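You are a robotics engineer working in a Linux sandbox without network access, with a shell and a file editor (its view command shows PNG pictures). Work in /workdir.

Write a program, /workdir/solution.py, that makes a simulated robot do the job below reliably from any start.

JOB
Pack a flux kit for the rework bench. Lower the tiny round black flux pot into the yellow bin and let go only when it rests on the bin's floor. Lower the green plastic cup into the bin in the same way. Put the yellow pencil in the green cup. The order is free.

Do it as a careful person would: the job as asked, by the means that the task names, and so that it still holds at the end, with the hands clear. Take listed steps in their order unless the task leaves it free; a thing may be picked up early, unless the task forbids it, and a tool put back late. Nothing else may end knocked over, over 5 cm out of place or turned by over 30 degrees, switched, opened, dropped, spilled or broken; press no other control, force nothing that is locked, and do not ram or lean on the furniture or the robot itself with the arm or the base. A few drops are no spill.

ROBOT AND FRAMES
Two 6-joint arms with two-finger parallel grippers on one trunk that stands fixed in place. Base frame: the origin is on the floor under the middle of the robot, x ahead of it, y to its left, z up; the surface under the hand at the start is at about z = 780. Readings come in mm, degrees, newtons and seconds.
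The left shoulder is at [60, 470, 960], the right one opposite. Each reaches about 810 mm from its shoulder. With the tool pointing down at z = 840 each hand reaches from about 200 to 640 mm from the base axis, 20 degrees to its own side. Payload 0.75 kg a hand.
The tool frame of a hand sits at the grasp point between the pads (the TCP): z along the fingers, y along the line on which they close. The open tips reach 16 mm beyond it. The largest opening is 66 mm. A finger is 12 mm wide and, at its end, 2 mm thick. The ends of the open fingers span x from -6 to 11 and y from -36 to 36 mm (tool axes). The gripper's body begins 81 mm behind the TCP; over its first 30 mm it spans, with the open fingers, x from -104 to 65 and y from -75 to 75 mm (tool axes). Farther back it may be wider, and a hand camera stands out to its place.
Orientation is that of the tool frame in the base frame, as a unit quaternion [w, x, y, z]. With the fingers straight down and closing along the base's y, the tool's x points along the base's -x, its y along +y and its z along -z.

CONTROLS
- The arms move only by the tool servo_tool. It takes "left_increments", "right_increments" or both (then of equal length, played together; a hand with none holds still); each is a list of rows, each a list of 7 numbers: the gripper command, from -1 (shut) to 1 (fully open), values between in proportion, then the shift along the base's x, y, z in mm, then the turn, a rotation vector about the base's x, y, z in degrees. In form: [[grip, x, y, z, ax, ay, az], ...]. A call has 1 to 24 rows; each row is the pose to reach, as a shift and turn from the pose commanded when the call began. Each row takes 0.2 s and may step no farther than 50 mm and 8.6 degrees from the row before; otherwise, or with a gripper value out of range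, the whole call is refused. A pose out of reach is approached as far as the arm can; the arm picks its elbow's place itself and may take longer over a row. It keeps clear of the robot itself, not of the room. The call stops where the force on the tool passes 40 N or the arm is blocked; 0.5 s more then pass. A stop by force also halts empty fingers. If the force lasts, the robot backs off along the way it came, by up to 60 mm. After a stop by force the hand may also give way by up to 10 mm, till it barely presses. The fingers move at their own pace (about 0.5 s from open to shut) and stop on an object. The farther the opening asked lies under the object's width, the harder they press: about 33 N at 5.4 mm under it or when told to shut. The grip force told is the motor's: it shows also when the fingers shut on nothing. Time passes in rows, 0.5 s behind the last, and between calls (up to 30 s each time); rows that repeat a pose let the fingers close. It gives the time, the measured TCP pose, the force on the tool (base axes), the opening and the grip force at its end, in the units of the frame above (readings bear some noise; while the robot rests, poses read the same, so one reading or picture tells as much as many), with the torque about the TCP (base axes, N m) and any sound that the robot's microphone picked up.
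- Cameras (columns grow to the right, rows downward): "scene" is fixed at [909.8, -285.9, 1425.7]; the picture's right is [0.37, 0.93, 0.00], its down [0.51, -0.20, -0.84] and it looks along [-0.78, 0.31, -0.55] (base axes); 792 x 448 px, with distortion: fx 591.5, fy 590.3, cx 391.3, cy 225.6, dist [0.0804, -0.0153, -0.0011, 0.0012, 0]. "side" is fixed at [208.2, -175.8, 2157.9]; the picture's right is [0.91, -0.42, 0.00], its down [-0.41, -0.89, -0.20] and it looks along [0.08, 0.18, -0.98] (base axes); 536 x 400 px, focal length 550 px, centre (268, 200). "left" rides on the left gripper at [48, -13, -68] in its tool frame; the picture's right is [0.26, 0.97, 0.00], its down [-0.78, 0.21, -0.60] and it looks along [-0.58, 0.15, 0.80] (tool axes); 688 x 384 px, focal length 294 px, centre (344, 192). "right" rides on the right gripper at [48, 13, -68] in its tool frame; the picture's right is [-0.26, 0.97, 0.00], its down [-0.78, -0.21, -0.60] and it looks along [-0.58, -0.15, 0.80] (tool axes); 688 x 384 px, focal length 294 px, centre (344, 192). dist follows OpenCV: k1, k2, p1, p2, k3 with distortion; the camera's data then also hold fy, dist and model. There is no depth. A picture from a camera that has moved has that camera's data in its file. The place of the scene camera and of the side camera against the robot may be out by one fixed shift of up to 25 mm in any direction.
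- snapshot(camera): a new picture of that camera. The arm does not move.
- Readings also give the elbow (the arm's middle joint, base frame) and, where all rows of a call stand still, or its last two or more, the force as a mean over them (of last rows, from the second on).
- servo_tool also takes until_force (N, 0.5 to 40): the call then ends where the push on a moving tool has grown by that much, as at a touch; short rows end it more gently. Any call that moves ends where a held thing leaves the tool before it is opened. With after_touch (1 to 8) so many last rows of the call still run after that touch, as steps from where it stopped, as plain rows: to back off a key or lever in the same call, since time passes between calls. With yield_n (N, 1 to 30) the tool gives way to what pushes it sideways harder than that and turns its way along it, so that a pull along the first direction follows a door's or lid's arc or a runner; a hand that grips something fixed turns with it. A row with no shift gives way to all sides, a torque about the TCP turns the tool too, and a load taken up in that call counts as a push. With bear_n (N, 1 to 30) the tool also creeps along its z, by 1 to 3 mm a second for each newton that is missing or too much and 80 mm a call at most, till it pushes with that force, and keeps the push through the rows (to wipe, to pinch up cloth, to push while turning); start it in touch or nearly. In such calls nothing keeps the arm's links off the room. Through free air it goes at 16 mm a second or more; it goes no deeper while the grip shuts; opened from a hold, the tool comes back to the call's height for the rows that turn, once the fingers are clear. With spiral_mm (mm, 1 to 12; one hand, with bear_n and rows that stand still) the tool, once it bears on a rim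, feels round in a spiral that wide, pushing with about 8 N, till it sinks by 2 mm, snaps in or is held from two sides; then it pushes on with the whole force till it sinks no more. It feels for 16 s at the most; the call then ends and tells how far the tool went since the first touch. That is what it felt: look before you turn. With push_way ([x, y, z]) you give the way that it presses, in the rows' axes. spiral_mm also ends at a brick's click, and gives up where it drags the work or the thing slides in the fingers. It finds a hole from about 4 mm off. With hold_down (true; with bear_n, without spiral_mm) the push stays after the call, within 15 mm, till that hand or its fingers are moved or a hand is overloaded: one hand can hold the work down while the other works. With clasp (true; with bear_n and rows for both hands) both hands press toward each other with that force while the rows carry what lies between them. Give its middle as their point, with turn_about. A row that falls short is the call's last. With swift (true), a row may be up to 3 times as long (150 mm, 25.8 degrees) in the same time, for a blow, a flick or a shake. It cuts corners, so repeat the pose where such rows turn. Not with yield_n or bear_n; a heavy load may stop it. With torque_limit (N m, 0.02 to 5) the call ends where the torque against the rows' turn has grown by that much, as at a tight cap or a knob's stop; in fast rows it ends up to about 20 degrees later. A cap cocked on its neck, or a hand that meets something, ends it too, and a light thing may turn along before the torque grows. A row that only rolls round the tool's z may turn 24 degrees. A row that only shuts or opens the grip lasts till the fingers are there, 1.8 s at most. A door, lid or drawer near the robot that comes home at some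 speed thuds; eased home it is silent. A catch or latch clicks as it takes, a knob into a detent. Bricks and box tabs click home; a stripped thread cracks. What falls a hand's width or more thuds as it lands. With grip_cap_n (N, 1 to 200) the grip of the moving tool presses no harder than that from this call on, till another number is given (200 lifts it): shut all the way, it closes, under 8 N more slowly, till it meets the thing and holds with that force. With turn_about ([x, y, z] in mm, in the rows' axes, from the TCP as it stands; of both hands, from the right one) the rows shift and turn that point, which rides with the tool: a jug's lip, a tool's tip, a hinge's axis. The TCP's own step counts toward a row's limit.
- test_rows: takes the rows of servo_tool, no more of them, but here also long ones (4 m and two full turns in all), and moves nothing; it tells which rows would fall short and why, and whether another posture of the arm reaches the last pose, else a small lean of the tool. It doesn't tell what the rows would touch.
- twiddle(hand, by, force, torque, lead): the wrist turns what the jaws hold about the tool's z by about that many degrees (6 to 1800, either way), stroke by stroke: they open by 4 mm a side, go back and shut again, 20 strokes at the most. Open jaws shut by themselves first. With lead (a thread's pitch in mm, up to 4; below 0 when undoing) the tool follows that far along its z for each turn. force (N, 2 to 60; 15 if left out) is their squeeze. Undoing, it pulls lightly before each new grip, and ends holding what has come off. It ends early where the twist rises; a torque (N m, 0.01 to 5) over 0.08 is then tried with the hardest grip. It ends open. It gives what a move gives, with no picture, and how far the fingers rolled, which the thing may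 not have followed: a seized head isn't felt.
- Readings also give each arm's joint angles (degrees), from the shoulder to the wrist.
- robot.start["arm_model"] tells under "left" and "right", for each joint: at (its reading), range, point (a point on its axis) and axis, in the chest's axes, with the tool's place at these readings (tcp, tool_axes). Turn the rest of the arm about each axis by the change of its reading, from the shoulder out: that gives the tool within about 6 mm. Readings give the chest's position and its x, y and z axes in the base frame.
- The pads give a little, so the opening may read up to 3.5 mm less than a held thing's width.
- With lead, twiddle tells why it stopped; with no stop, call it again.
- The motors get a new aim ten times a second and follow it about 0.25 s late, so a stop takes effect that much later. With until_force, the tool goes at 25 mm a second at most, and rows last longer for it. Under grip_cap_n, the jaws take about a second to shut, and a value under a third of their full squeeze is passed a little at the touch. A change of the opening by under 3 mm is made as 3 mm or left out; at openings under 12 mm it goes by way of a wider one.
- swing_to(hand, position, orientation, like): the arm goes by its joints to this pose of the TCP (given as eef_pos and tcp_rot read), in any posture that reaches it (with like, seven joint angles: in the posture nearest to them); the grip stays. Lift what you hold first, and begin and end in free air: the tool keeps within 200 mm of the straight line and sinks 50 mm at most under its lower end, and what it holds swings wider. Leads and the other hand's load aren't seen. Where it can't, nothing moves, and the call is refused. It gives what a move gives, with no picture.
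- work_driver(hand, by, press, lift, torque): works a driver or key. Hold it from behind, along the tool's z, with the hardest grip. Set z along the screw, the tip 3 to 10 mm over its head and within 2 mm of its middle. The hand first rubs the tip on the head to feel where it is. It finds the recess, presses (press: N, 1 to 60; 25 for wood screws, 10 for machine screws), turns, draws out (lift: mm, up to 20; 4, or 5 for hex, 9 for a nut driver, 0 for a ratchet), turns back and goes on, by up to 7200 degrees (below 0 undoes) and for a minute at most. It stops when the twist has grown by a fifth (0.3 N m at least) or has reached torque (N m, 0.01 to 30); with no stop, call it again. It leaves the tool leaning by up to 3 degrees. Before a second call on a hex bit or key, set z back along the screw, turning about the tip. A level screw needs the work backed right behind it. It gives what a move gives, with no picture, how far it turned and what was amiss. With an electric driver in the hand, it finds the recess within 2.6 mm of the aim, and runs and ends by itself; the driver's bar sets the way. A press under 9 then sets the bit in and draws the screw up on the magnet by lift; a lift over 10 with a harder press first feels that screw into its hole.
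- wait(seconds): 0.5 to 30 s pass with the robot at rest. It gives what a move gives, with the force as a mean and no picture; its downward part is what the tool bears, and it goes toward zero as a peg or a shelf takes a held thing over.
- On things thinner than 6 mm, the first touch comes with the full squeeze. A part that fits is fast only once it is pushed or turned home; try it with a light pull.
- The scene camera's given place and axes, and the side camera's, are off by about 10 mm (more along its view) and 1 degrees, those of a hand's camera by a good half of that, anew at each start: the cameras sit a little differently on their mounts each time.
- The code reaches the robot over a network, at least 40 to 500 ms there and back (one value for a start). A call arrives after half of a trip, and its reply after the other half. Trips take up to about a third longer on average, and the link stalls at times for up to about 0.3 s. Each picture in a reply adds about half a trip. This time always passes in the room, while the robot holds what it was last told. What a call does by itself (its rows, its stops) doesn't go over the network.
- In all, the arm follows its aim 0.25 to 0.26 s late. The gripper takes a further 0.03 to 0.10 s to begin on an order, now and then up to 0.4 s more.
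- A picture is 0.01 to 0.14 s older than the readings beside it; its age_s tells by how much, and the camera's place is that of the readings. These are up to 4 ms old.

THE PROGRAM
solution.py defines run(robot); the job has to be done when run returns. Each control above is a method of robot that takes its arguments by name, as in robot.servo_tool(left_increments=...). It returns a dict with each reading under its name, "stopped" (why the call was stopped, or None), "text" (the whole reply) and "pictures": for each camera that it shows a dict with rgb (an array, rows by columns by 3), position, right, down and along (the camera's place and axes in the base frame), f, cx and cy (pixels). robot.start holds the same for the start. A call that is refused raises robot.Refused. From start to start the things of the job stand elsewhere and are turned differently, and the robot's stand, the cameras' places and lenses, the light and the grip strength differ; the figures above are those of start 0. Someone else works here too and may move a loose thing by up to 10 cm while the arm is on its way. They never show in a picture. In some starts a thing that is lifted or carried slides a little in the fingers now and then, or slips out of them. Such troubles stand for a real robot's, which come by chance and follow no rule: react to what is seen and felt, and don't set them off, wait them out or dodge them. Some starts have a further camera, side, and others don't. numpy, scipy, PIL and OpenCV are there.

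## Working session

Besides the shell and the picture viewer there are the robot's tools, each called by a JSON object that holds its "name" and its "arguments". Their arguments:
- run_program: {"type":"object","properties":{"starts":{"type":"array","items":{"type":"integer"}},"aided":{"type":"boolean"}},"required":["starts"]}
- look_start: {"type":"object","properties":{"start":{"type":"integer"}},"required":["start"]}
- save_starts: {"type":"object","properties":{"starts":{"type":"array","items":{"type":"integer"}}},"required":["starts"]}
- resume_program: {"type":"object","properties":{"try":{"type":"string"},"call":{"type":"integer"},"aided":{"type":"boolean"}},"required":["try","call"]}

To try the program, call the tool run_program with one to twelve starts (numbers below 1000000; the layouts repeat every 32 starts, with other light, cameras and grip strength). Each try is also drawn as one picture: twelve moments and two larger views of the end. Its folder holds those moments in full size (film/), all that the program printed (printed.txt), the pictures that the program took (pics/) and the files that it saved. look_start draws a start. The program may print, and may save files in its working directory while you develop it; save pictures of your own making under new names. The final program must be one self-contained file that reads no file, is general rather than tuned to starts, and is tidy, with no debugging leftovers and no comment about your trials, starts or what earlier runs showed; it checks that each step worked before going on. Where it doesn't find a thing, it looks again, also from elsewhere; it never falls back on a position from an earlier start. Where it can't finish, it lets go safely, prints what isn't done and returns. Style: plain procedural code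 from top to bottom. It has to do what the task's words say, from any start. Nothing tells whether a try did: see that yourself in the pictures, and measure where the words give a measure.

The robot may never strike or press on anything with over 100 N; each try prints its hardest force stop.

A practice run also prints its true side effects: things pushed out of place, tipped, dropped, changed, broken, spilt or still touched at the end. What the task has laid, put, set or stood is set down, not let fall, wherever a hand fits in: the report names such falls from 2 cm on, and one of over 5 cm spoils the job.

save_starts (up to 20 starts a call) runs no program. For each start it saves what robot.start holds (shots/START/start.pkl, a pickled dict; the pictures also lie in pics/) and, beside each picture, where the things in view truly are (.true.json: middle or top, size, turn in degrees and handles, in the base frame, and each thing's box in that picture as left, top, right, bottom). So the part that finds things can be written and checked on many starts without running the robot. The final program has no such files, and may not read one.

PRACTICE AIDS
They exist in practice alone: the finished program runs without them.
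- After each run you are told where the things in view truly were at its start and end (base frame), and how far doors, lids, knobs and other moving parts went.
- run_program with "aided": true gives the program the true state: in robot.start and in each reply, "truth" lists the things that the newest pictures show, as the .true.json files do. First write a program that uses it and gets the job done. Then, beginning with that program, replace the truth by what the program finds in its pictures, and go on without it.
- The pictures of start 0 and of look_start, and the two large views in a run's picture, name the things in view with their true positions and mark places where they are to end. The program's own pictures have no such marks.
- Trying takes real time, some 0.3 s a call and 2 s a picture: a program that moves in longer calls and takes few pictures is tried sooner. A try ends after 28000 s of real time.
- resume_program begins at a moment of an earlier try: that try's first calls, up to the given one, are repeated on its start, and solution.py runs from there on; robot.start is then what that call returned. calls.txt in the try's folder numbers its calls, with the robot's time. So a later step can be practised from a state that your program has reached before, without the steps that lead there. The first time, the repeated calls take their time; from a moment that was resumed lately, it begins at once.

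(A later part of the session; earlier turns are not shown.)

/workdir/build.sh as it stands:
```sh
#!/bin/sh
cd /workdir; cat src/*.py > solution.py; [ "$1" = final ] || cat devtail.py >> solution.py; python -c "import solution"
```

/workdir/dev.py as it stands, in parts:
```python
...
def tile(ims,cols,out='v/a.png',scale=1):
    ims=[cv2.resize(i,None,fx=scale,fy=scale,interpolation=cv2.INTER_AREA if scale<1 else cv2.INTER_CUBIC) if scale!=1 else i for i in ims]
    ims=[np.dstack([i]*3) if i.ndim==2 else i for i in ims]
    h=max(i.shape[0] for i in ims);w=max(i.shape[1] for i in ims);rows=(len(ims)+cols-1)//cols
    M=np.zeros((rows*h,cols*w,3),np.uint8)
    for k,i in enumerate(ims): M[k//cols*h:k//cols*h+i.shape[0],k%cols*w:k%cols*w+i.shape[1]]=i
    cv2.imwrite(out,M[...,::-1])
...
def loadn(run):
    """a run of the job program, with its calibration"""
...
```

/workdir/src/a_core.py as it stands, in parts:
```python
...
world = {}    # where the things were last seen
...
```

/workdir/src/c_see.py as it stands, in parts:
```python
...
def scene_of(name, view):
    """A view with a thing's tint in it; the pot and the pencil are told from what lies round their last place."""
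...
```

```bash
cd /workdir && cat src/f_job.py && cat devtail.py && cat dev.py && cat tl.py tr.py ev.py
```

```text
# ---------------------------------------------------------------- keeping track of the things

AREA = np.array([[210.0, -540.0], [640.0, 540.0]])


def find(name, views, low, high):
    """Looks for a thing in views, on the table and in the bin, and notes its place. Returns whether it is there."""
    low, high = np.maximum(low, AREA[0]), np.minimum(high, AREA[1])
    if name in ("bin", "cup"):
        place = find_vessel(name, views, low, high)
    elif name == "pencil":
        place = find_pencil(views, low, high)
    else:
        place = find_pot(views, low, high)
        if place is None and "bin" in world:
            place = find_pot(views, low, high, BIN_FLOOR, ("cup",))
    if place is not None:
        note(name, place)
    return place is not None


def note(name, place):
    world[name] = np.array(place, float)
    world[name][2] = BIN_FLOOR if name in ("pot", "cup") and in_bin(name) else TABLE


def look_at(name, earlier, hands=HANDS):
    """A view of a thing's last place from above, by the hand that gets the best one."""
    target = np.r_[np.clip(world[name][:2], *AREA), TABLE]
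    plans = {hand: plan_look(hand, target, earlier) for hand in hands}
    hand = max(hands, key=lambda hand: plans[hand][0])
    park(other_hand(hand))
    if np.isfinite(plans[hand][0]):
        travel(hand, *plans[hand][1:])
    return look(hand)


def locate(name, hands=HANDS):
    """Finds a thing anew near its last place, from up to three sides. Returns the view that settled it, or None."""
    views = []
    while name in world and len(views) < 3:
        views.append(look_at(name, views, hands))
        middle = np.clip(world[name][:2], *AREA)
        if (name != "bin" or len(views) == 3) and find(name, views, middle - 140, middle + 140):
            return views[-1]
    return None


def search(name):
    """Finds a thing near its last place, or else anywhere on the table. Returns whether it was found."""
    if locate(name) is not None:
        return True
    views = survey()
    for other in ("bin", "cup"):
        find(other, views, *AREA)
    if find(name, views, *AREA) and locate(name) is not None:
        return True
    world.pop(name, None)
    return False


def check_bin(hand):
    """The idle hand looks from its rest whether the bin has been moved, and if so finds it and the pot in it anew.
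    Returns whether it stands where it stood."""
    idle = other_hand(hand)
    park(idle)
    if not bin_has_moved(look(idle)):
        return True
    before, inside = world["bin"], [name for name in ("pot", "cup") if in_bin(name) and name != arms[hand]["holds"]]
    locate("bin", (idle,) if arms[hand]["holds"] else HANDS)
    for name in inside:
        world[name][:3] = placed(local(world[name][:3], before), world["bin"])
        locate(name, (idle,) if arms[hand]["holds"] else HANDS)
    park(idle)
    return False


# ---------------------------------------------------------------- taking and setting down

def approach(hand, name, rotation, position, heights):
    """Goes down towards a thing and looks at it from two heights. Returns the position, corrected by what was seen,
    or None where the thing isn't there any more or the way is blocked."""
    if not travel(hand, rotation, position):
        return None
    for height, most in zip(heights, (12, 5)):
        if not lower(hand, rotation, position, height):
            return None
        place = fit_edges(name, world[name], look(hand))
        if place is None:
            return None
        shift = place[:3] - world[name][:3]
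        if name == "pencil":
            shift -= heading(place[3]) * (shift @ heading(place[3]))
        if np.linalg.norm(shift) > most:
            return None
        world[name][:3] += shift
        position = position + shift
    return position


def take(hand, name, rotation, position):
    """Grips a thing and lifts it. Returns whether the hand holds it."""
    set_gap(hand, OPEN[name])
    position = approach(hand, name, rotation, position, (50, 28))
    if position is None or not lower(hand, rotation, position, 6 if name == "pencil" else 0):
        return False
    set_gap(hand, {"pot": 28, "pencil": 15, "cup": 14}[name])
    if name == "pencil" and not touch_down(hand, 12, 5.5):
        return False
    set_gap(hand, 0)
    rotation, position = tool_pose(hand)
    load = (placed(SHAPES[name][0], world[name]) - position) @ rotation
    arms[hand].update(holds=name, load=load)
    if has_lost(hand):
        return False
    rise(hand)
    look(hand)
    return not has_lost(hand)


def let_go(hand):
    """Opens the fingers, notes where that leaves the thing, and draws the hand up and clear."""
    name = arms[hand]["holds"]
    if name:
        rotation, position = tool_pose(hand)
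        note(name, np.r_[position + rotation @ arms[hand]["load"].mean(0), world[name][3]])
        set_gap(hand, LOOSE[name])
    arms[hand].update(holds=None, load=NOTHING)
    rise(hand)
    set_gap(hand, MAX_GAP)


def set_down(hand, rotation, position):
    """Lowers what the hand holds from above a pose, and lets go only once it is felt to rest there."""
    margin = 18 if arms[hand]["holds"] == "cup" else 9
    look(hand)
    if not (lower(hand, rotation, position, margin) and touch_down(hand, margin + 12, 9)) or has_lost(hand):
        return False
    look(hand)
    let_go(hand)
    return True


def set_in_bin(hand, plan):
    """Carries what the hand holds over the bin and sets it down there; plan tells the best spot as things stand."""
    for _ in range(4):
        score, rotation, position = plan()
        if np.isinf(score) or not travel(hand, rotation, position):
            break
        if check_bin(hand) and set_down(hand, rotation, position):
            return True
    return False


def give_up(hand, pose=None):
    """Frees the hand after a failed step: what it still holds goes back to the pose it was taken at."""
    if arms[hand]["holds"] and not has_lost(hand) and travel(hand, *pose):
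        if lower(hand, *pose, 18):
            touch_down(hand, 30, 9)
    let_go(hand)
    return False


# ---------------------------------------------------------------- the steps of the job

def pack_pot():
    options = list(itertools.product(HANDS, (-15, -22, -30)))
    picks = [plan_pot_pick(*option) for option in options]
    scores = [min(pick[0], plan_pot_set(*option)[0]) + 0.1 * option[1] if np.isfinite(pick[0]) else -np.inf
              for option, pick in zip(options, picks)]
    (hand, pitch), (_, *pose) = options[np.argmax(scores)], picks[np.argmax(scores)]
    if np.isinf(max(scores)) or not check_bin(hand):
        return False
    if not (take(hand, "pot", *pose) and set_in_bin(hand, lambda: plan_pot_set(hand, pitch))):
        return give_up(hand, pose)
    return locate("pot") is not None and in_bin("pot")


def move_pencil():
    """Lays the pencil where there is room for the leaning grip."""
    plans = {hand: plan_pencil_move(hand) for hand in HANDS}
    hand = max(HANDS, key=lambda hand: plans[hand][0])
    score, pick, lay = plans[hand]
    if np.isinf(score) or not check_bin(hand):
        return False
    if not (take(hand, "pencil", *pick) and travel(hand, *lay) and set_down(hand, *lay)):
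        give_up(hand, pick)
    return False


def pack_pencil():
    plans = {hand: plan_pencil_pick(hand) for hand in HANDS}
    hand = max(HANDS, key=lambda hand: plans[hand][0] + min(plan_look(hand, world["cup"][:3], [])[0] - 22, 0))
    score, *pose = plans[hand]
    if score < 18:
        return move_pencil()
    if not check_bin(hand):
        return False
    if not take(hand, "pencil", *pose):
        return give_up(hand, pose)
    ends = np.array([arms[hand]["load"][:6].mean(0), arms[hand]["load"][-6:].mean(0)]) * [1, 0, 1]
    ends = ends[np.argsort(np.linalg.norm(ends, axis=1))]
    for _ in range(4):
        score, rotation, position = plan_pencil_set(hand, ends)
        position = approach(hand, "cup", rotation, position, (108, 45)) if np.isfinite(score) else None
        if position is not None and lower(hand, rotation, position, 0):
            let_go(hand)
            return see_pencil_in_cup()
        if has_lost(hand) or np.isinf(score) or locate("cup", (hand,)) is None:
            break
    return give_up(hand, pose)


def see_pencil_in_cup():
    views = []
    while len(views) < 3:
        views.append(look_at("cup", views))
        if find("cup", views, world["cup"][:2] - 140, world["cup"][:2] + 140) and pencil_in_cup(views[-1]):
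            return True
    return False


def pack_cup():
    options = list(itertools.product(HANDS, (0, -15, -30, -40), (1, -1)))
    picks = [plan_cup_pick(*option) for option in options]
    for plan in (plan_cup_set, plan_cup_move):
        scores = [min(pick[0], plan(*option)[0]) + 0.1 * option[1] if np.isfinite(pick[0]) else -np.inf
                  for option, pick in zip(options, picks)]
        if max(scores) > 10:
            break
    option, (_, *pose) = options[np.argmax(scores)], picks[np.argmax(scores)]
    hand = option[0]
    if np.isinf(max(scores)) or not check_bin(hand):
        return False
    if not take(hand, "cup", *pose):
        return give_up(hand, pose)
    if plan is plan_cup_move:
        spot = plan(*option)[1:]
        if not (travel(hand, *spot) and set_down(hand, *spot)):
            give_up(hand, pose)
        return False
    if not set_in_bin(hand, lambda: plan(*option)):
        return give_up(hand, pose)
    return locate("cup") is not None and in_bin("cup")


def run(robot):
    state.update(robot=robot, reply=robot.start, blocked=[])
    arms.update({hand: read_arm(robot.start, hand) for hand in HANDS})
    views = survey()
    calibrate(views)
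    for name in ("bin", "cup", "pot", "pencil"):
        find(name, views, *AREA)
    map_clutter(views)
    for step, needs in ((pack_pot, ["pot"]), (pack_pencil, ["cup", "pencil"]), (pack_cup, ["cup"])):
        for _ in range(6):
            if not all(search(name) for name in needs):
                print("Not found:", needs)
                break
            if step():
                break
        else:
            print("Not done:", needs)
    print("end", see_pencil_in_cup())
    for hand in HANDS:
        park(hand)


# ---- development logging
import pickle as _pickle, time as _time, copy as _copy
_notes=[];_seen=[]
class _Spy:
    def __init__(s, robot):
        s.r=robot; s.start=robot.start; s.Refused=robot.Refused; s.log=[('start',{},robot.start)]
    def __getattr__(s,name):
        def call(**kw):
            try: out=getattr(s.r,name)(**kw)
            except s.r.Refused as e:
                s.log.append((name,kw,'REFUSED '+str(e))); raise
            s.log.append((name,kw,out)); return out
        return call
def _small(x):
    if isinstance(x,dict) and 'rgb' in x: return 'view%d'%x.setdefault('n',len(_seen)-1) if 'n' in x or not _seen.append(0) else ''
    if isinstance(x,(list,tuple)): return [_small(y) for y in x]
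    if callable(x): return 'fn'
    return _copy.deepcopy(x)
_depth=[0]
def _wrap(name):
    f=globals()[name]
    def g(*a,**k):
        n={'f':name,'a':_small(a),'k':_small(list(k.items())),'c0':len(state['spy'].log),'d':_depth[0]};_notes.append(n);t=_time.process_time()
        _depth[0]+=1
        try: r=f(*a,**k)
        finally: _depth[0]-=1
        n.update(r=_small(r),c1=len(state['spy'].log),cpu=_time.process_time()-t,world=_copy.deepcopy(world),debug=state.pop('debug',None))
        if a and isinstance(a[0],str) and a[0] in HANDS and not name.startswith('plan_'):
            n.update(pose=tool_pose(a[0]),gap=finger_gap(a[0]),force=state['reply'][a[0]+'_contact_force'],load=arms[a[0]]['load'],stopped=state['reply'].get('stopped'))
        return r
    globals()[name]=g
import inspect as _inspect
_names=list(globals())
for _n in ['calibrate','glide','rise','travel','lower','touch_down','set_gap','look','survey','fit_edges','bin_has_moved','pencil_in_cup']+[n for n in _names if n.startswith('plan_') and n!='plan_look']+[n for n in _names[_names.index('survey')+1:] if not n.startswith('_') and n not in('run','note') and _inspect.isfunction(globals()[n])]: _wrap(_n)
_run=run
def run(robot):
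    spy=_Spy(robot); state['spy']=spy
    try: _run(spy)
    finally:
        _pickle.dump(spy.log,open('log.pkl','wb'))
        _pickle.dump({'arms':arms,'world':world,'notes':_notes,'clutter':state.get('clutter')},open('end.pkl','wb'))
import glob,pickle,time,sys,json
for _f in sorted(glob.glob('/workdir/src/*.py')): exec(compile(open(_f).read(),_f,'exec'))
views=[]
np.set_printoptions(precision=2,suppress=True,linewidth=200)
def load_old(run):
    L=pickle.load(open(run+'/log.pkl','rb'));st=L[0][1];views.clear();world.clear()
    for h in HANDS: arms[h]=read_arm(st,h)
    for tag,d in L:
        if tag=='snap':
            for h in HANDS:
                if h in d['pictures']:
                    state['reply']=d['reading'];views.append(make_view(h,d['pictures'][h]))
    return L
def tile(ims,cols,out='v/a.png',scale=1):
    ims=[cv2.resize(i,None,fx=scale,fy=scale,interpolation=cv2.INTER_AREA if scale<1 else cv2.INTER_CUBIC) if scale!=1 else i for i in ims]
    ims=[np.dstack([i]*3) if i.ndim==2 else i for i in ims]
    h=max(i.shape[0] for i in ims);w=max(i.shape[1] for i in ims);rows=(len(ims)+cols-1)//cols
    M=np.zeros((rows*h,cols*w,3),np.uint8)
    for k,i in enumerate(ims): M[k//cols*h:k//cols*h+i.shape[0],k%cols*w:k%cols*w+i.shape[1]]=i
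    cv2.imwrite(out,M[...,::-1])
def load(run):
    L=pickle.load(open(run+'/log.pkl','rb'));st=L[0][2];views.clear();world.clear()
    for h in HANDS: arms[h]=read_arm(st,h)
    state['reply']=st
    for k,(name,kw,d) in enumerate(L):
        if isinstance(d,str): continue
        if name=='snapshot':
            if kw['camera'] in HANDS: views.append(make_view(kw['camera'],d['pictures'][kw['camera']])); views[-1]['call']=k
        elif 'left_eef_pos' in d: state['reply']=d
    return L
def truth(s):
    T={}
    for f in glob.glob(f'/workdir/shots/{int(s)%32}/pics/*.true.json'):
        for t in json.load(open(f))['things']: T.setdefault(t['name'],t)
    return T
def loadc(s):
    cal={}
    for f in ('calA.pkl','calB.pkl'): cal.update(pickle.load(open('/workdir/'+f,'rb')))
    L=load(f'/workdir/runs/006_start{s}')
    for h in HANDS: arms[h]['offsets'],arms[h]['mount']=cal[(s,h)]
    for v in views: place_view(v)
    return L
STARTS=(0,1,2,5,6,9,12,14,16,18)
def loadn(run):
    """a run of the job program, with its calibration"""
    run=run if '/' in run else '/workdir/runs/'+run
    L=load(run);E=pickle.load(open(run+'/end.pkl','rb'))
    for h in HANDS: arms[h].update(offsets=E['arms'][h]['offsets'],mount=E['arms'][h]['mount'])
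    for v in views:
        place_view(v)
        v['truth']={t['name']:t for t in (L[v['call']][2].get('truth') or [])} if not isinstance(L[v['call']][2].get('truth'),dict) else {t['name']:t for t in L[v['call']][2]['truth']['things']}
    state['clutter']=E['clutter'];state['blocked']=[]
    return L,E
def ang(R):
    return np.round(Rotation.from_matrix(R@np.diag([-1.,1,-1])).as_euler('ZYX',degrees=True)).astype(int).tolist()
# timeline of a run: tl.py run [from call] [to call] [-g]
from dev import *
args=[a for a in sys.argv[1:] if a[0]!='-']
run='/workdir/runs/'+args[0];E=pickle.load(open(run+'/end.pkl','rb'))
lo=int(args[1]) if len(args)>1 else 56;hi=int(args[2]) if len(args)>2 else 9999
r=lambda x,n=0:np.round(np.asarray(x,float),n).tolist() if n else np.round(np.asarray(x,float)).astype(int).tolist()
def sh(x):
    if isinstance(x,np.ndarray): return ang(x) if x.shape==(3,3) else r(x,1) if x.size<7 else 'arr'
    if isinstance(x,(list,tuple)): return [sh(y) for y in x] if len(x)<7 else 'list'
    if isinstance(x,float): return round(float(x),2)
    return x
for n in E['notes']:
    if not lo<=n['c0']<=hi or 'c1' not in n: continue
    f=n['f'];s=' '*n['d']+f"{n['c0']} {f} "
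    if f.startswith('plan_') and '-p' not in sys.argv: continue
    if f in('look','travel','look_at','set_gap','lower') and '-b' in sys.argv and n['r'] is not False: continue
    if f=='glide':
        if '-g' not in sys.argv: continue
        R,p=n['a'][1:3];s+=f"to {r(p)} err {r(n['pose'][1]-p,1)} rot {r(Rotation.from_matrix(n['pose'][0]@R.T).as_rotvec(degrees=True),1)} F {r(n['force'])} {n['stopped'] or ''}"
    elif f in('rise','travel'):
        if '-g' not in sys.argv and f=='rise': continue
        s+=f"at {r(n['pose'][1])} {ang(n['pose'][0])} {n['stopped'] or ''}"
    elif f=='lower': s+=f"h={n['a'][3]} err {r(n['pose'][1]-n['a'][2]-UP*n['a'][3],1)} rot {r(Rotation.from_matrix(n['pose'][0]@n['a'][1].T).as_rotvec(degrees=True),1)} F {r(n['force'])} ->{n['r']}"
    elif f=='touch_down': s+=f"{n['c1']-n['c0']} steps at {r(n['pose'][1],1)} F {r(n['force'])} ->{n['r']}"
    elif f=='set_gap': s+=f"{n['a'][1:]} gap {n['gap']} at {r(n['pose'][1],1)} {n['stopped'] or ''}"
    elif f=='look': s+=f"{n['r']} gap {n['gap']}"
    else: s+=f"{sh([a for a in n['a'] if isinstance(a,(str,int))])} -> {sh(n['r'])} {sh(n['debug']) if n['debug'] is not None and '-d' in sys.argv else ''}"+(f" cpu {n['cpu']:.0f}" if n['cpu']>5 and n['c0']==n['c1'] else '')
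    print(s)
# truth changes over a run (aided)
from dev import *
L=pickle.load(open('/workdir/runs/'+sys.argv[1]+'/log.pkl','rb'))
last={}
for k,(name,kw,d) in enumerate(L):
    if isinstance(d,str) or not d.get('truth'): continue
    T=d['truth'];T=T['things'] if isinstance(T,dict) else T
    out=[]
    for t in T:
        if t['name'] in('parts bin','flux pot','plastic cup','pencil','glue box'):
            v=(tuple(int(x) for x in t['centre']),int(t['yaw']),t['tilt'])
            if last.get(t['name'])!=v: out.append(f"{t['name'].split()[-1]} {v}")
            last[t['name']]=v
    if out: print(k,name,'; '.join(out))
# notable true events of aided runs: things that move while not held, or slide in the hand
from dev import *
def events(run):
    L=pickle.load(open(run+'/log.pkl','rb'));E=pickle.load(open(run+'/end.pkl','rb'))
    arms.update(E['arms']);last={};out=[];prev=None
    def where(k):
        return '/'.join(n['f'] for n in E['notes'] if n['c0']<=k<n.get('c1',1e9) and n['f']!='glide')
    for k,(name,kw,d) in enumerate(L):
        if isinstance(d,str): out.append(f'  {k} {d[:150]}');continue
        if 'left_eef_pos' not in d: continue
        state['reply']=d
        if d.get('stopped'): out.append(f"  {k} {where(k)} STOP {d['stopped'][:110]}")
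        snd=[l for l in d.get('text','').split('\n') if 'sound' in l or 'heard' in l]
        if snd: out.append(f"  {k} {snd}")
        T=d.get('truth') or [];T=T['things'] if isinstance(T,dict) else T
        for t in T:
            nm=t['name'].split()[-1]
            if t['name'] not in('parts bin','flux pot','plastic cup','pencil','glue box'): continue
            c=np.array(t['centre']);rel={h:(c-tool_pose(h)[1])@tool_pose(h)[0] for h in HANDS}
            held=[h for h in HANDS if np.linalg.norm(rel[h])<75 and finger_gap(h)<24 and nm not in('bin','box') and (nm=='pot')==(finger_gap(h)>15)]
            if nm in last:
                c0,rel0,held0,t0,k0=last[nm]
                if held and held0:
                    h=held[0]
                    if np.linalg.norm(rel[h]-rel0[h])>4: out.append(f"  {k} {where(k)}: {nm} in hand {rel0[h].round()}->{rel[h].round()} tilt {t0['tilt']}->{t['tilt']} gap {finger_gap(h)}")
                elif np.linalg.norm(c-c0)>2.5 or abs(t['tilt']-t0['tilt'])>4:
                    out.append(f"  {k} {where(k)}: {nm} {c0.astype(int).tolist()}->{c.astype(int).tolist()} yaw {t0['yaw']:.0f}->{t['yaw']:.0f} tilt {t0['tilt']}->{t['tilt']}"+(f' (last seen {k0})' if k-k0>2 else ''))
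            last[nm]=(c,rel,held,t,k)
    return out
for r in sys.argv[1:]:
    for run in sorted(glob.glob('/workdir/runs/'+r)):
        print(run.split('/')[-1]);print('\n'.join(events(run)))
```

```bash
cd /workdir && ./build.sh && cp -r src bak/src_ctx3
```

```text
(no output)
```

{"name": "run_program", "arguments": {"starts": [0,5,10,12], "aided": true}}

```text
start 0: the program ran to its end; ended at 522 s after 299 calls; force stops 0; side effects: none; picture: runs/010_start0/film.png
truly, at the start (base frame, mm): flux pot middle [332.0, -262.0, 789.0], turned -106.0 degrees; parts bin middle [364.0, -55.0, 843.0], turned 159.0 degrees; plastic cup middle [385.0, 213.0, 833.0], turned 149.0 degrees; pencil middle [253.0, 332.0, 784.0], turned -85.0 degrees; test jig power switch middle [545.0, 441.0, 827.0], slid to 0.0 (shut 0.0, open 12.0); test jig erase button middle [584.0, 391.0, 821.0], slid to -0.0 (shut 0.0, open 2.0); test jig test button middle [584.0, 435.0, 821.0], slid to -0.0 (shut 0.0, open 2.0); build list middle [560.0, 43.0, 780.0], its own corners [[518.0, 155.0, 780.0], [489.0, -53.0, 780.0], [603.0, -69.0, 780.0], [632.0, 139.0, 780.0]], 100% lying open; glue box middle [320.0, -368.0, 789.0], turned -90.0 degrees; test jig flash button middle [584.0, 479.0, 821.0], slid to -0.0 (shut 0.0, open 2.0); wristwatch middle [671.0, 148.0, 802.0], turned -90.0 degrees; test jig middle [615.0, 435.0, 809.0], turned -90.0 degrees
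truly, at the end (base frame, mm): flux pot middle [391.0, -72.0, 793.0], turned 108.0 degrees; parts bin middle [364.0, -55.0, 843.0], turned 159.0 degrees; plastic cup middle [333.0, -96.0, 837.0], turned 179.0 degrees; pencil middle [332.0, -95.0, 824.0], turned -102.0 degrees; glue box middle [320.0, -368.0, 789.0], turned -90.0 degrees; case back middle [530.0, -470.0, 785.0], turned -90.0 degrees; test jig power switch middle [545.0, 441.0, 827.0], slid to 0.0 (shut 0.0, open 12.0); smudged case back middle [530.0, -518.0, 785.0], turned -90.0 degrees; circuit board middle [535.0, -405.0, 790.0], turned -55.0 degrees; open watch head middle [535.0, -405.0, 789.0], turned -90.0 degrees; circuit board middle [540.0, -350.0, 790.0], turned -90.0 degrees; open watch head middle [540.0, -350.0, 789.0], turned -90.0 degrees; test jig flash button middle [584.0, 479.0, 821.0], slid to -0.0 (shut 0.0, open 2.0); test jig test button middle [584.0, 435.0, 821.0], slid to -0.0 (shut 0.0, open 2.0)
truly, parts that move: test jig power switch slides from 0 (shut) to 12 (open) mm: 0 at the start, 0 to 0 on the way, 0 at the end; test jig erase button slides from 0 (shut) to 2 (open) mm: -0 at the start, -0 to -0 on the way, -0 at the end; test jig test button slides from 0 (shut) to 2 (open) mm: -0 at the start, -0 to -0 on the way, -0 at the end; test jig flash button slides from 0 (shut) to 2 (open) mm: -0 at the start, -0 to -0 on the way, -0 at the end; top gift box lid turns from 0 (shut) to 150 (open) degrees: -0 at the start, -0 to -0 on the way, -0 at the end; bottom gift box lid turns from 0 (shut) to 150 (open) degrees: -0 at the start, -0 to -0 on the way, -0 at the end; test jig clamp turns from 0 (shut) to 100 (open) degrees: -0 at the start, -0 to -0 on the way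, -0 at the end; first part of the stud strap turns from -40 (shut) to 40 (open) degrees: -0.3 at the start, -0.3 to -0.3 on the way, -0.3 at the end
end True

start 5: the program ran to its end; ended at 489 s after 334 calls; force stops 0; side effects: none; picture: runs/010_start5/film.png
truly, at the start (base frame, mm): flux pot middle [456.0, -379.0, 789.0], turned -22.0 degrees; parts bin middle [355.0, -133.0, 843.0], turned -173.0 degrees; plastic cup middle [350.0, 90.0, 833.0], turned -20.0 degrees; pencil middle [256.0, 325.0, 784.0], turned 137.0 degrees; glue box middle [320.0, -418.0, 789.0], turned -90.0 degrees; build list middle [560.0, -7.0, 780.0], its own corners [[518.0, 105.0, 780.0], [489.0, -103.0, 780.0], [603.0, -119.0, 780.0], [632.0, 89.0, 780.0]], 100% lying open; antistatic brush middle [569.0, -325.0, 786.0], turned 0.0 degrees; top gift box lid middle [732.0, -195.0, 945.0], turned to -0.0 degrees (shut 0.0, open 150.0); circuit board middle [540.0, -400.0, 790.0], turned -90.0 degrees; open watch head middle [540.0, -400.0, 789.0], turned -90.0 degrees
truly, at the end (base frame, mm): flux pot middle [387.0, -134.0, 793.0], turned 15.0 degrees; parts bin middle [355.0, -133.0, 843.0], turned -173.0 degrees; plastic cup middle [349.0, -82.0, 837.0], turned 76.0 degrees; pencil middle [361.0, -89.0, 830.0], turned 153.0 degrees; glue box middle [320.0, -418.0, 789.0], turned -90.0 degrees; circuit board middle [535.0, -455.0, 790.0], turned -55.0 degrees; open watch head middle [535.0, -455.0, 789.0], turned -90.0 degrees; test jig power switch middle [545.0, 391.0, 827.0], slid to 0.0 (shut 0.0, open 12.0); case back middle [530.0, -520.0, 785.0], turned -90.0 degrees; circuit board middle [540.0, -400.0, 790.0], turned -90.0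 degrees; open watch head middle [540.0, -400.0, 789.0], turned -90.0 degrees; smudged case back middle [530.0, -568.0, 785.0], turned -90.0 degrees; test jig flash button middle [584.0, 429.0, 821.0], slid to -0.0 (shut 0.0, open 2.0); test jig test button middle [584.0, 385.0, 821.0], slid to -0.0 (shut 0.0, open 2.0)
truly, parts that move: top gift box lid turns from 0 (shut) to 150 (open) degrees: -0 at the start, -0 to -0 on the way, -0 at the end; test jig power switch slides from 0 (shut) to 12 (open) mm: 0 at the start, 0 to 0 on the way, 0 at the end; test jig flash button slides from 0 (shut) to 2 (open) mm: -0 at the start, -0 to -0 on the way, -0 at the end; test jig test button slides from 0 (shut) to 2 (open) mm: -0 at the start, -0 to -0 on the way, -0 at the end; middle gift box lid turns from 0 (shut) to 150 (open) degrees: -0 at the start, -0 to -0 on the way, -0 at the end; bottom gift box lid turns from 0 (shut) to 150 (open) degrees: -0 at the start, -0 to -0 on the way, -0 at the end; first part of the holed strap turns from -40 (shut) to 40 (open) degrees: 0.3 at the start, 0.3 to 0.3 on the way, 0.3 at the end; test jig erase button slides from 0 (shut) to 2 (open) mm: -0 at the start, -0 to -0 on the way, -0 at the end
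end True

start 10: the program ran to its end; ended at 400 s after 255 calls; force stops 0; side effects: none; picture: runs/010_start10/film.png
truly, at the start (base frame, mm): flux pot middle [254.0, -275.0, 789.0], turned -112.0 degrees; parts bin middle [322.0, -91.0, 843.0], turned 75.0 degrees; plastic cup middle [324.0, 89.0, 833.0], turned 96.0 degrees; pencil middle [353.0, 262.0, 784.0], turned -145.0 degrees; glue box middle [320.0, -418.0, 789.0], turned -90.0 degrees; build list middle [560.0, -7.0, 780.0], its own corners [[518.0, 105.0, 780.0], [489.0, -103.0, 780.0], [603.0, -119.0, 780.0], [632.0, 89.0, 780.0]], 100% lying open; antistatic brush middle [569.0, -325.0, 786.0], turned 0.0 degrees; circuit board middle [540.0, -400.0, 790.0], turned -90.0 degrees; open watch head middle [540.0, -400.0, 789.0], turned -90.0 degrees; top gift box lid middle [732.0, -195.0, 945.0], turned to -0.0 degrees (shut 0.0, open 150.0)
truly, at the end (base frame, mm): flux pot middle [327.0, -127.0, 793.0], turned -23.0 degrees; parts bin middle [322.0, -91.0, 843.0], turned 75.0 degrees; plastic cup middle [282.0, -94.0, 837.0], turned -98.0 degrees; pencil middle [282.0, -94.0, 824.0], turned -176.0 degrees; glue box middle [320.0, -418.0, 789.0], turned -90.0 degrees; test jig power switch middle [545.0, 391.0, 827.0], slid to 0.0 (shut 0.0, open 12.0); circuit board middle [535.0, -455.0, 790.0], turned -55.0 degrees; open watch head middle [535.0, -455.0, 789.0], turned -90.0 degrees; case back middle [530.0, -520.0, 785.0], turned -90.0 degrees; circuit board middle [540.0, -400.0, 790.0], turned -90.0 degrees; open watch head middle [540.0, -400.0, 789.0], turned -90.0 degrees; smudged case back middle [530.0, -568.0, 785.0], turned -90.0 degrees; test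 jig flash button middle [584.0, 429.0, 821.0], slid to -0.0 (shut 0.0, open 2.0)
truly, parts that move: top gift box lid turns from 0 (shut) to 150 (open) degrees: -0 at the start, -0 to -0 on the way, -0 at the end; test jig test button slides from 0 (shut) to 2 (open) mm: -0 at the start, -0 to -0 on the way, -0 at the end; test jig power switch slides from 0 (shut) to 12 (open) mm: 0 at the start, 0 to 0 on the way, 0 at the end; middle gift box lid turns from 0 (shut) to 150 (open) degrees: -0 at the start, -0 to -0 on the way, -0 at the end; bottom gift box lid turns from 0 (shut) to 150 (open) degrees: -0 at the start, -0 to -0 on the way, -0 at the end; first part of the holed strap turns from -40 (shut) to 40 (open) degrees: 0.3 at the start, 0.3 to 0.3 on the way, 0.3 at the end; test jig flash button slides from 0 (shut) to 2 (open) mm: -0 at the start, -0 to -0 on the way, -0 at the end; test jig erase button slides from 0 (shut) to 2 (open) mm: -0 at the start, -0 to -0 on the way, -0 at the end
end True

start 12: the program ran to its end; ended at 802 s after 528 calls; force stops 0; side effects: none; picture: runs/010_start12/film.png
truly, at the start (base frame, mm): flux pot middle [320.0, -328.0, 789.0], turned -160.0 degrees; parts bin middle [365.0, -145.0, 843.0], turned 90.0 degrees; plastic cup middle [444.0, 151.0, 833.0], turned 106.0 degrees; pencil middle [386.0, 266.0, 784.0], turned -168.0 degrees
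truly, at the end (base frame, mm): flux pot middle [380.0, -178.0, 793.0], turned -33.0 degrees; parts bin middle [365.0, -145.0, 843.0], turned 90.0 degrees; plastic cup middle [324.0, -143.0, 837.0], turned -69.0 degrees; pencil middle [323.0, -148.0, 826.0], turned -124.0 degrees; glue box middle [370.0, -418.0, 789.0], turned -90.0 degrees; test jig power switch middle [595.0, 391.0, 827.0], slid to 0.0 (shut 0.0, open 12.0)
truly, parts that move: top gift box lid turns from 0 (shut) to 150 (open) degrees: -0 at the start, -0 to -0 on the way, -0 at the end; test jig power switch slides from 0 (shut) to 12 (open) mm: 0 at the start, 0 to 0 on the way, 0 at the end; middle gift box lid turns from 0 (shut) to 150 (open) degrees: -0 at the start, -0 to -0 on the way, -0 at the end; bottom gift box lid turns from 0 (shut) to 150 (open) degrees: -0 at the start, -0 to -0 on the way, -0 at the end; test jig erase button slides from 0 (shut) to 2 (open) mm: -0 at the start, -0 to -0 on the way, -0 at the end; test jig flash button slides from 0 (shut) to 2 (open) mm: -0 at the start, -0 to -0 on the way, -0 at the end; test jig clamp turns from 0 (shut) to 100 (open) degrees: -0 at the start, -0 to -0 on the way, -0 at the end; test jig test button slides from 0 (shut) to 2 (open) mm: -0 at the start, -0 to -0 on the way, -0 at the end
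end False
```

```bash
cd /workdir && python ev.py '010_*' | grep -v "in hand" ; python tl.py 010_start12 -b -d | head -170
```

```text
010_start0
  236 pack_pencil/let_go/set_gap: pencil [387, 216, 836]->[385, 214, 820] yaw -134->-132 tilt 70->66
  289 pack_cup/set_in_bin/set_down/let_go/set_gap: cup [336, -92, 852]->[331, -97, 838] yaw 178->178 tilt 9->2
  289 pack_cup/set_in_bin/set_down/let_go/set_gap: pencil [335, -93, 838]->[330, -97, 825] yaw -110->-103 tilt 45->53
  290 pack_cup/set_in_bin/set_down/let_go/rise: pencil [330, -97, 825]->[332, -95, 824] yaw -103->-102 tilt 53->55
010_start10
  178 pack_pencil/let_go/set_gap: pencil [331, 90, 834]->[337, 93, 826] yaw -164->-158 tilt 75->75
  244 pack_cup/set_in_bin/set_down/let_go/set_gap: cup [281, -86, 839]->[282, -94, 837] yaw -110->-97 tilt 6->1
  244 pack_cup/set_in_bin/set_down/let_go/set_gap: pencil [281, -86, 826]->[283, -95, 824] yaw -179->-175 tilt 55->63
010_start12
  178 pack_pencil/let_go/set_gap: pencil [450, 150, 839]->[457, 152, 826] yaw -2->6 tilt 69->72
  292 pack_cup/set_in_bin/set_down/let_go/set_gap: cup [324, -163, 840]->[330, -169, 837] yaw -50->-33 tilt 7->0
  292 pack_cup/set_in_bin/set_down/let_go/set_gap: pencil [324, -168, 829]->[332, -173, 826] yaw -120->-101 tilt 103->107
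  431 pack_cup/set_in_bin/set_down/let_go/set_gap: cup [326, -147, 838]->[323, -149, 837] yaw -54->-55 tilt 3->0
  431 pack_cup/set_in_bin/set_down/let_go/set_gap: pencil [326, -152, 827]->[323, -154, 826] yaw -107->-111 tilt 108->107
  503 pack_cup/set_in_bin/set_down/let_go/set_gap: pencil [326, -149, 826]->[323, -148, 826] yaw -119->-124 tilt 108->105
010_start5
  133 pack_pencil/take/approach/lower: pencil [256, 325, 784]->[256, 321, 784] yaw 137->137 tilt 0->0
  134 pack_pencil/take/approach/look: pencil [256, 321, 784]->[268, 257, 784] yaw 137->127 tilt 0->0
  204 pack_pencil/move_pencil/set_down/let_go/rise: pencil [329, 265, 784]->[326, 268, 784] yaw -140->-140 tilt 0->60
  240 pack_pencil/take/set_gap: pencil [326, 268, 784]->[327, 268, 784] yaw -140->-139 tilt 60->54
  261 pack_pencil/let_go/set_gap: pencil [347, 85, 837]->[341, 78, 827] yaw 61->55 tilt 75->74
  325 pack_cup/set_in_bin/set_down/let_go/set_gap: cup [348, -85, 838]->[349, -82, 837] yaw 72->76 tilt 3->0
  325 pack_cup/set_in_bin/set_down/let_go/set_gap: pencil [361, -92, 832]->[361, -89, 830] yaw 141->153 tilt 75->77
57 calibrate [] -> 716  cpu 57
57 find ['bin'] -> True [0.9, 370251.0] cpu 6
57 find ['cup'] -> True [0.75, 51988.0]
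57 find ['pot'] -> True [[[333.0, -330.0], 23, 19, 0.6, -0.38, 0.71]]
57 find ['pencil'] -> True [[[401.0, 265.0], 83, 8, 0.53, 0.47]]
57 search ['pot'] -> True 
 57 locate ['pot'] -> view18 
  62 find ['pot'] -> True [[[329.0, -328.0], 20, 19, 0.65, -0.27, 0.7]]
62 pack_pot [] -> True 
 62 check_bin ['right'] -> True 
  64 bin_has_moved ['view19'] -> False [6044.41, 6058.97]
 64 take ['right', 'pot'] -> True 
  65 approach ['right', 'pot'] -> [331.7, -327.4, 806.2] 
   75 fit_edges ['pot', 'view20'] -> [331.8, -328.0, 780.0, 0.0] [np.float32(0.6914286), 0.27, [2.3, 0.0, 0.0, 0.0]]
   78 fit_edges ['pot', 'view21'] -> [331.8, -327.4, 780.0, 0.0] [np.float32(0.65625024), 0.35, [0.0, 0.6, 0.0, 0.0]]
 87 set_in_bin ['right', 'fn'] -> True 
  90 check_bin ['right'] -> True 
   92 bin_has_moved ['view23'] -> False [6000.16, 6002.48]
  92 set_down ['right'] -> True 
   103 touch_down 10 steps at [392.3, -178.3, 809.8] F [6, 6, 2] ->True
   115 let_go ['right'] -> None 
 118 locate ['pot'] -> view26 
  123 find ['pot'] -> True [[[392.0, -178.0], 19, 18, 0.7, -0.82, 1.0]]
123 search ['cup'] -> True 
 123 locate ['cup'] -> view27 
  127 find ['cup'] -> True [0.95, 12189.0]
127 search ['pencil'] -> True 
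 127 locate ['pencil'] -> view28 
  132 find ['pencil'] -> True [[[400.0, 265.0], 83, 8, 0.6, 0.46]]
132 pack_pencil [] -> True 
 132 check_bin ['left'] -> True 
  134 bin_has_moved ['view29'] -> False [15449.19, 15772.71]
 134 take ['left', 'pencil'] -> True 
  135 approach ['left', 'pencil'] -> [364.2, 256.5, 796.8] 
   144 fit_edges ['pencil', 'view30'] -> [400.2, 264.5, 780.0, -168.3] [np.float32(0.79978126), 0.66, [0.7, -0.3, 0.0, 0.0]]
   147 fit_edges ['pencil', 'view31'] -> [401.0, 264.1, 780.0, -168.3] [np.float32(0.75675154), 0.76, [1.4, -0.3, 0.0, 0.0]]
  151 touch_down 6 steps at [365.0, 255.3, 797.4] F [2, -1, -3] ->True
 161 approach ['left', 'cup'] -> [462.3, 148.8, 876.4] 
  167 fit_edges ['cup', 'view33'] -> [455.5, 148.8, 780.0, 0.0] [np.float32(0.8435899), 0.93, [0.3, -0.3, 0.0, 0.0]]
  173 fit_edges ['cup', 'view34'] -> [455.2, 148.8, 780.0, 0.0] [np.float32(0.86636144), 0.98, [-0.3, 0.0, 0.0, 0.0]]
 178 let_go ['left'] -> None 
 182 see_pencil_in_cup [] -> True 
  185 find ['cup'] -> True [0.89, 10555.0]
  185 pencil_in_cup ['view35'] -> True [0.05, [0.1, 0.3, 0.7]]
185 search ['cup'] -> True 
 185 locate ['cup'] -> view36 
  188 find ['cup'] -> True [0.89, 11083.0]
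188 pack_cup [] -> False 
 188 check_bin ['left'] -> True 
  190 bin_has_moved ['view37'] -> False [15440.55, 15776.16]
 190 take ['left', 'cup'] -> True 
  191 approach ['left', 'cup'] -> [436.8, 177.9, 878.9] 
   197 fit_edges ['cup', 'view38'] -> [456.3, 151.1, 780.0, 0.0] [np.float32(0.7124032), 0.58, [0.9, 2.3, 0.0, 0.0]]
   200 fit_edges ['cup', 'view39'] -> [456.0, 151.0, 780.0, 0.0] [np.float32(0.6805454), 0.53, [-0.3, -0.1, 0.0, 0.0]]
 211 set_down ['left'] -> True 
  221 touch_down 9 steps at [378.2, 28.0, 888.8] F [-9, 11, -1] ->True
  232 let_go ['left'] -> None 
236 search ['cup'] -> True 
 236 locate ['cup'] -> view43 
  239 find ['cup'] -> True [0.92, 11364.0]
239 pack_cup [] -> False 
 239 check_bin ['right'] -> True 
  242 bin_has_moved ['view44'] -> False [5112.05, 5114.75]
 242 take ['right', 'cup'] -> True 
  243 approach ['right', 'cup'] -> [367.9, 0.4, 880.6] 
   248 fit_edges ['cup', 'view45'] -> [401.0, -1.6, 780.0, 0.0] [np.float32(0.7355281), 0.39, [1.2, 0.2, 0.0, 0.0]]
   252 fit_edges ['cup', 'view46'] -> [400.9, -1.4, 780.0, 0.0] [np.float32(0.6681998), 0.23, [-0.1, 0.2, 0.0, 0.0]]
 261 set_in_bin ['right', 'fn'] -> True 
  263 check_bin ['right'] -> True 
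   265 bin_has_moved ['view48'] -> False [5967.49, 5968.78]
  265 set_down ['right'] -> True 
   275 touch_down 15 steps at [367.9, -150.4, 884.8] F [-5, -7, -1] ->True
   292 let_go ['right'] -> None 
 295 locate ['cup'] -> None 
  300 find ['cup'] -> False [0.32, 7874.0]
  305 find ['cup'] -> False [0.21, 17944.0]
  309 find ['cup'] -> False [0.22, 27184.0]
309 search ['cup'] -> True 
 309 locate ['cup'] -> None 
  312 find ['cup'] -> False [0.4, 8160.0]
  317 find ['cup'] -> False [0.31, 20025.0]
  321 find ['cup'] -> False [0.3, 26591.0]
 321 survey [] -> list 
 376 find ['bin'] -> True [0.8, 355774.0]
 376 find ['cup'] -> True [0.57, 28590.0]
 376 find ['cup'] -> True [0.57, 28587.0]
 376 locate ['cup'] -> view75 
  381 find ['cup'] -> True [0.46, 11512.0]
381 pack_cup [] -> False 
 381 check_bin ['right'] -> True 
  383 bin_has_moved ['view76'] -> False [5713.05, 5726.3]
 383 take ['right', 'cup'] -> True 
  384 approach ['right', 'cup'] -> [375.4, -163.2, 882.9] 
   390 fit_edges ['cup', 'view77'] -> [342.3, -169.8, 784.0, 0.0] [np.float32(0.78257525), 0.53, [1.5, -0.5, 0.0, 0.0]]
   393 fit_edges ['cup', 'view78'] -> [343.6, -172.1, 784.0, 0.0] [np.float32(0.70143145), 0.54, [1.3, -2.3, 0.0, 0.0]]
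 402 set_in_bin ['right', 'fn'] -> True 
  403 check_bin ['right'] -> True 
   405 bin_has_moved ['view80'] -> False [5993.41, 5996.51]
  405 set_down ['right'] -> True 
   415 touch_down 14 steps at [371.2, -153.1, 884.9] F [0, 0, 3] ->True
   431 let_go ['right'] -> None 
 434 locate ['cup'] -> None 
  438 find ['cup'] -> False [0.43, 11662.0]
  443 find ['cup'] -> False [0.45, 20142.0]
  446 find ['cup'] -> False [0.38, 25533.0]
446 search ['cup'] -> True 
 446 locate ['cup'] -> view86 
  450 find ['cup'] -> True [0.47, 11868.0]
450 pack_cup [] -> True 
 450 check_bin ['right'] -> True 
  452 bin_has_moved ['view87'] -> False [5788.74, 5798.75]
 452 take ['right', 'cup'] -> True 
  453 approach ['right', 'cup'] -> [368.2, -147.7, 882.9] 
   459 fit_edges ['cup', 'view88'] -> [334.7, -150.1, 784.0, 0.0] [np.float32(0.7694648), 0.53, [1.1, -0.5, 0.0, 0.0]]
   462 fit_edges ['cup', 'view89'] -> [335.4, -150.9, 784.0, 0.0] [np.float32(0.7196471), 0.58, [0.7, -0.8, 0.0, 0.0]]
 471 set_in_bin ['right', 'fn'] -> True 
  472 check_bin ['right'] -> True 
   474 bin_has_moved ['view91'] -> False [5991.81, 5995.07]
  474 set_down ['right'] -> True 
   484 touch_down 17 steps at [369.9, -150.6, 881.5] F [-2, 0, 2] ->True
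   503 let_go ['right'] -> None 
 506 locate ['cup'] -> view95 
  510 find ['cup'] -> False [0.44, 12017.0]
  515 find ['cup'] -> True [0.45, 20449.0]
515 see_pencil_in_cup [] -> False 
 520 find ['cup'] -> False [0.43, 11947.0]
 525 find ['cup'] -> False [0.43, 20523.0]
 528 find ['cup'] -> False [0.35, 27028.0]
```

View /workdir/runs/010_start12/film.png

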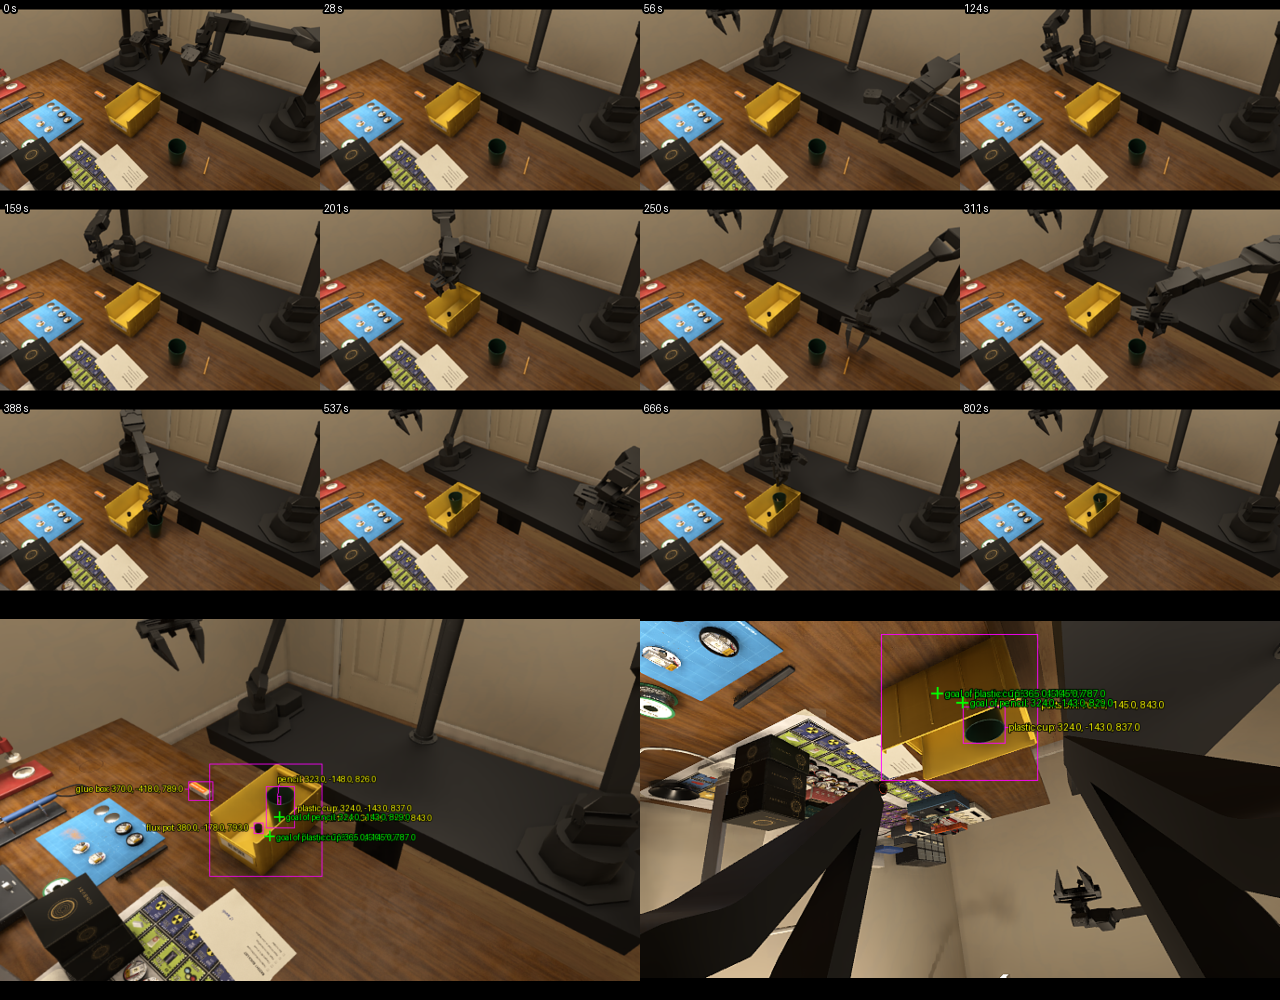

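```bash
cd /workdir && cat > t19.py <<'E'
from dev import *
L,E=loadn('010_start12')
world.update(E['world'])
vs=[v for v in views if v['call'] in (299,304,308,437,519,524)]
print([v['call'] for v in views][40:])
ims=[]
for v in vs:
    t=scene_of('cup',v)[1]
    ims+= [v['rgb'],np.dstack([np.uint8(128+127*t)]*3)]
tile(ims,4,scale=0.6)
E
python t19.py
```

```text
[209, 212, 231, 238, 241, 247, 251, 260, 264, 266, 291, 299, 304, 308, 311, 316, 320, 323, 326, 329, 332, 335, 338, 341, 344, 347, 351, 354, 357, 360, 363, 366, 369, 372, 375, 380, 382, 389, 392, 401, 404, 406, 430, 437, 442, 445, 449, 451, 458, 461, 470, 473, 475, 502, 509, 514, 519, 524, 527]
```

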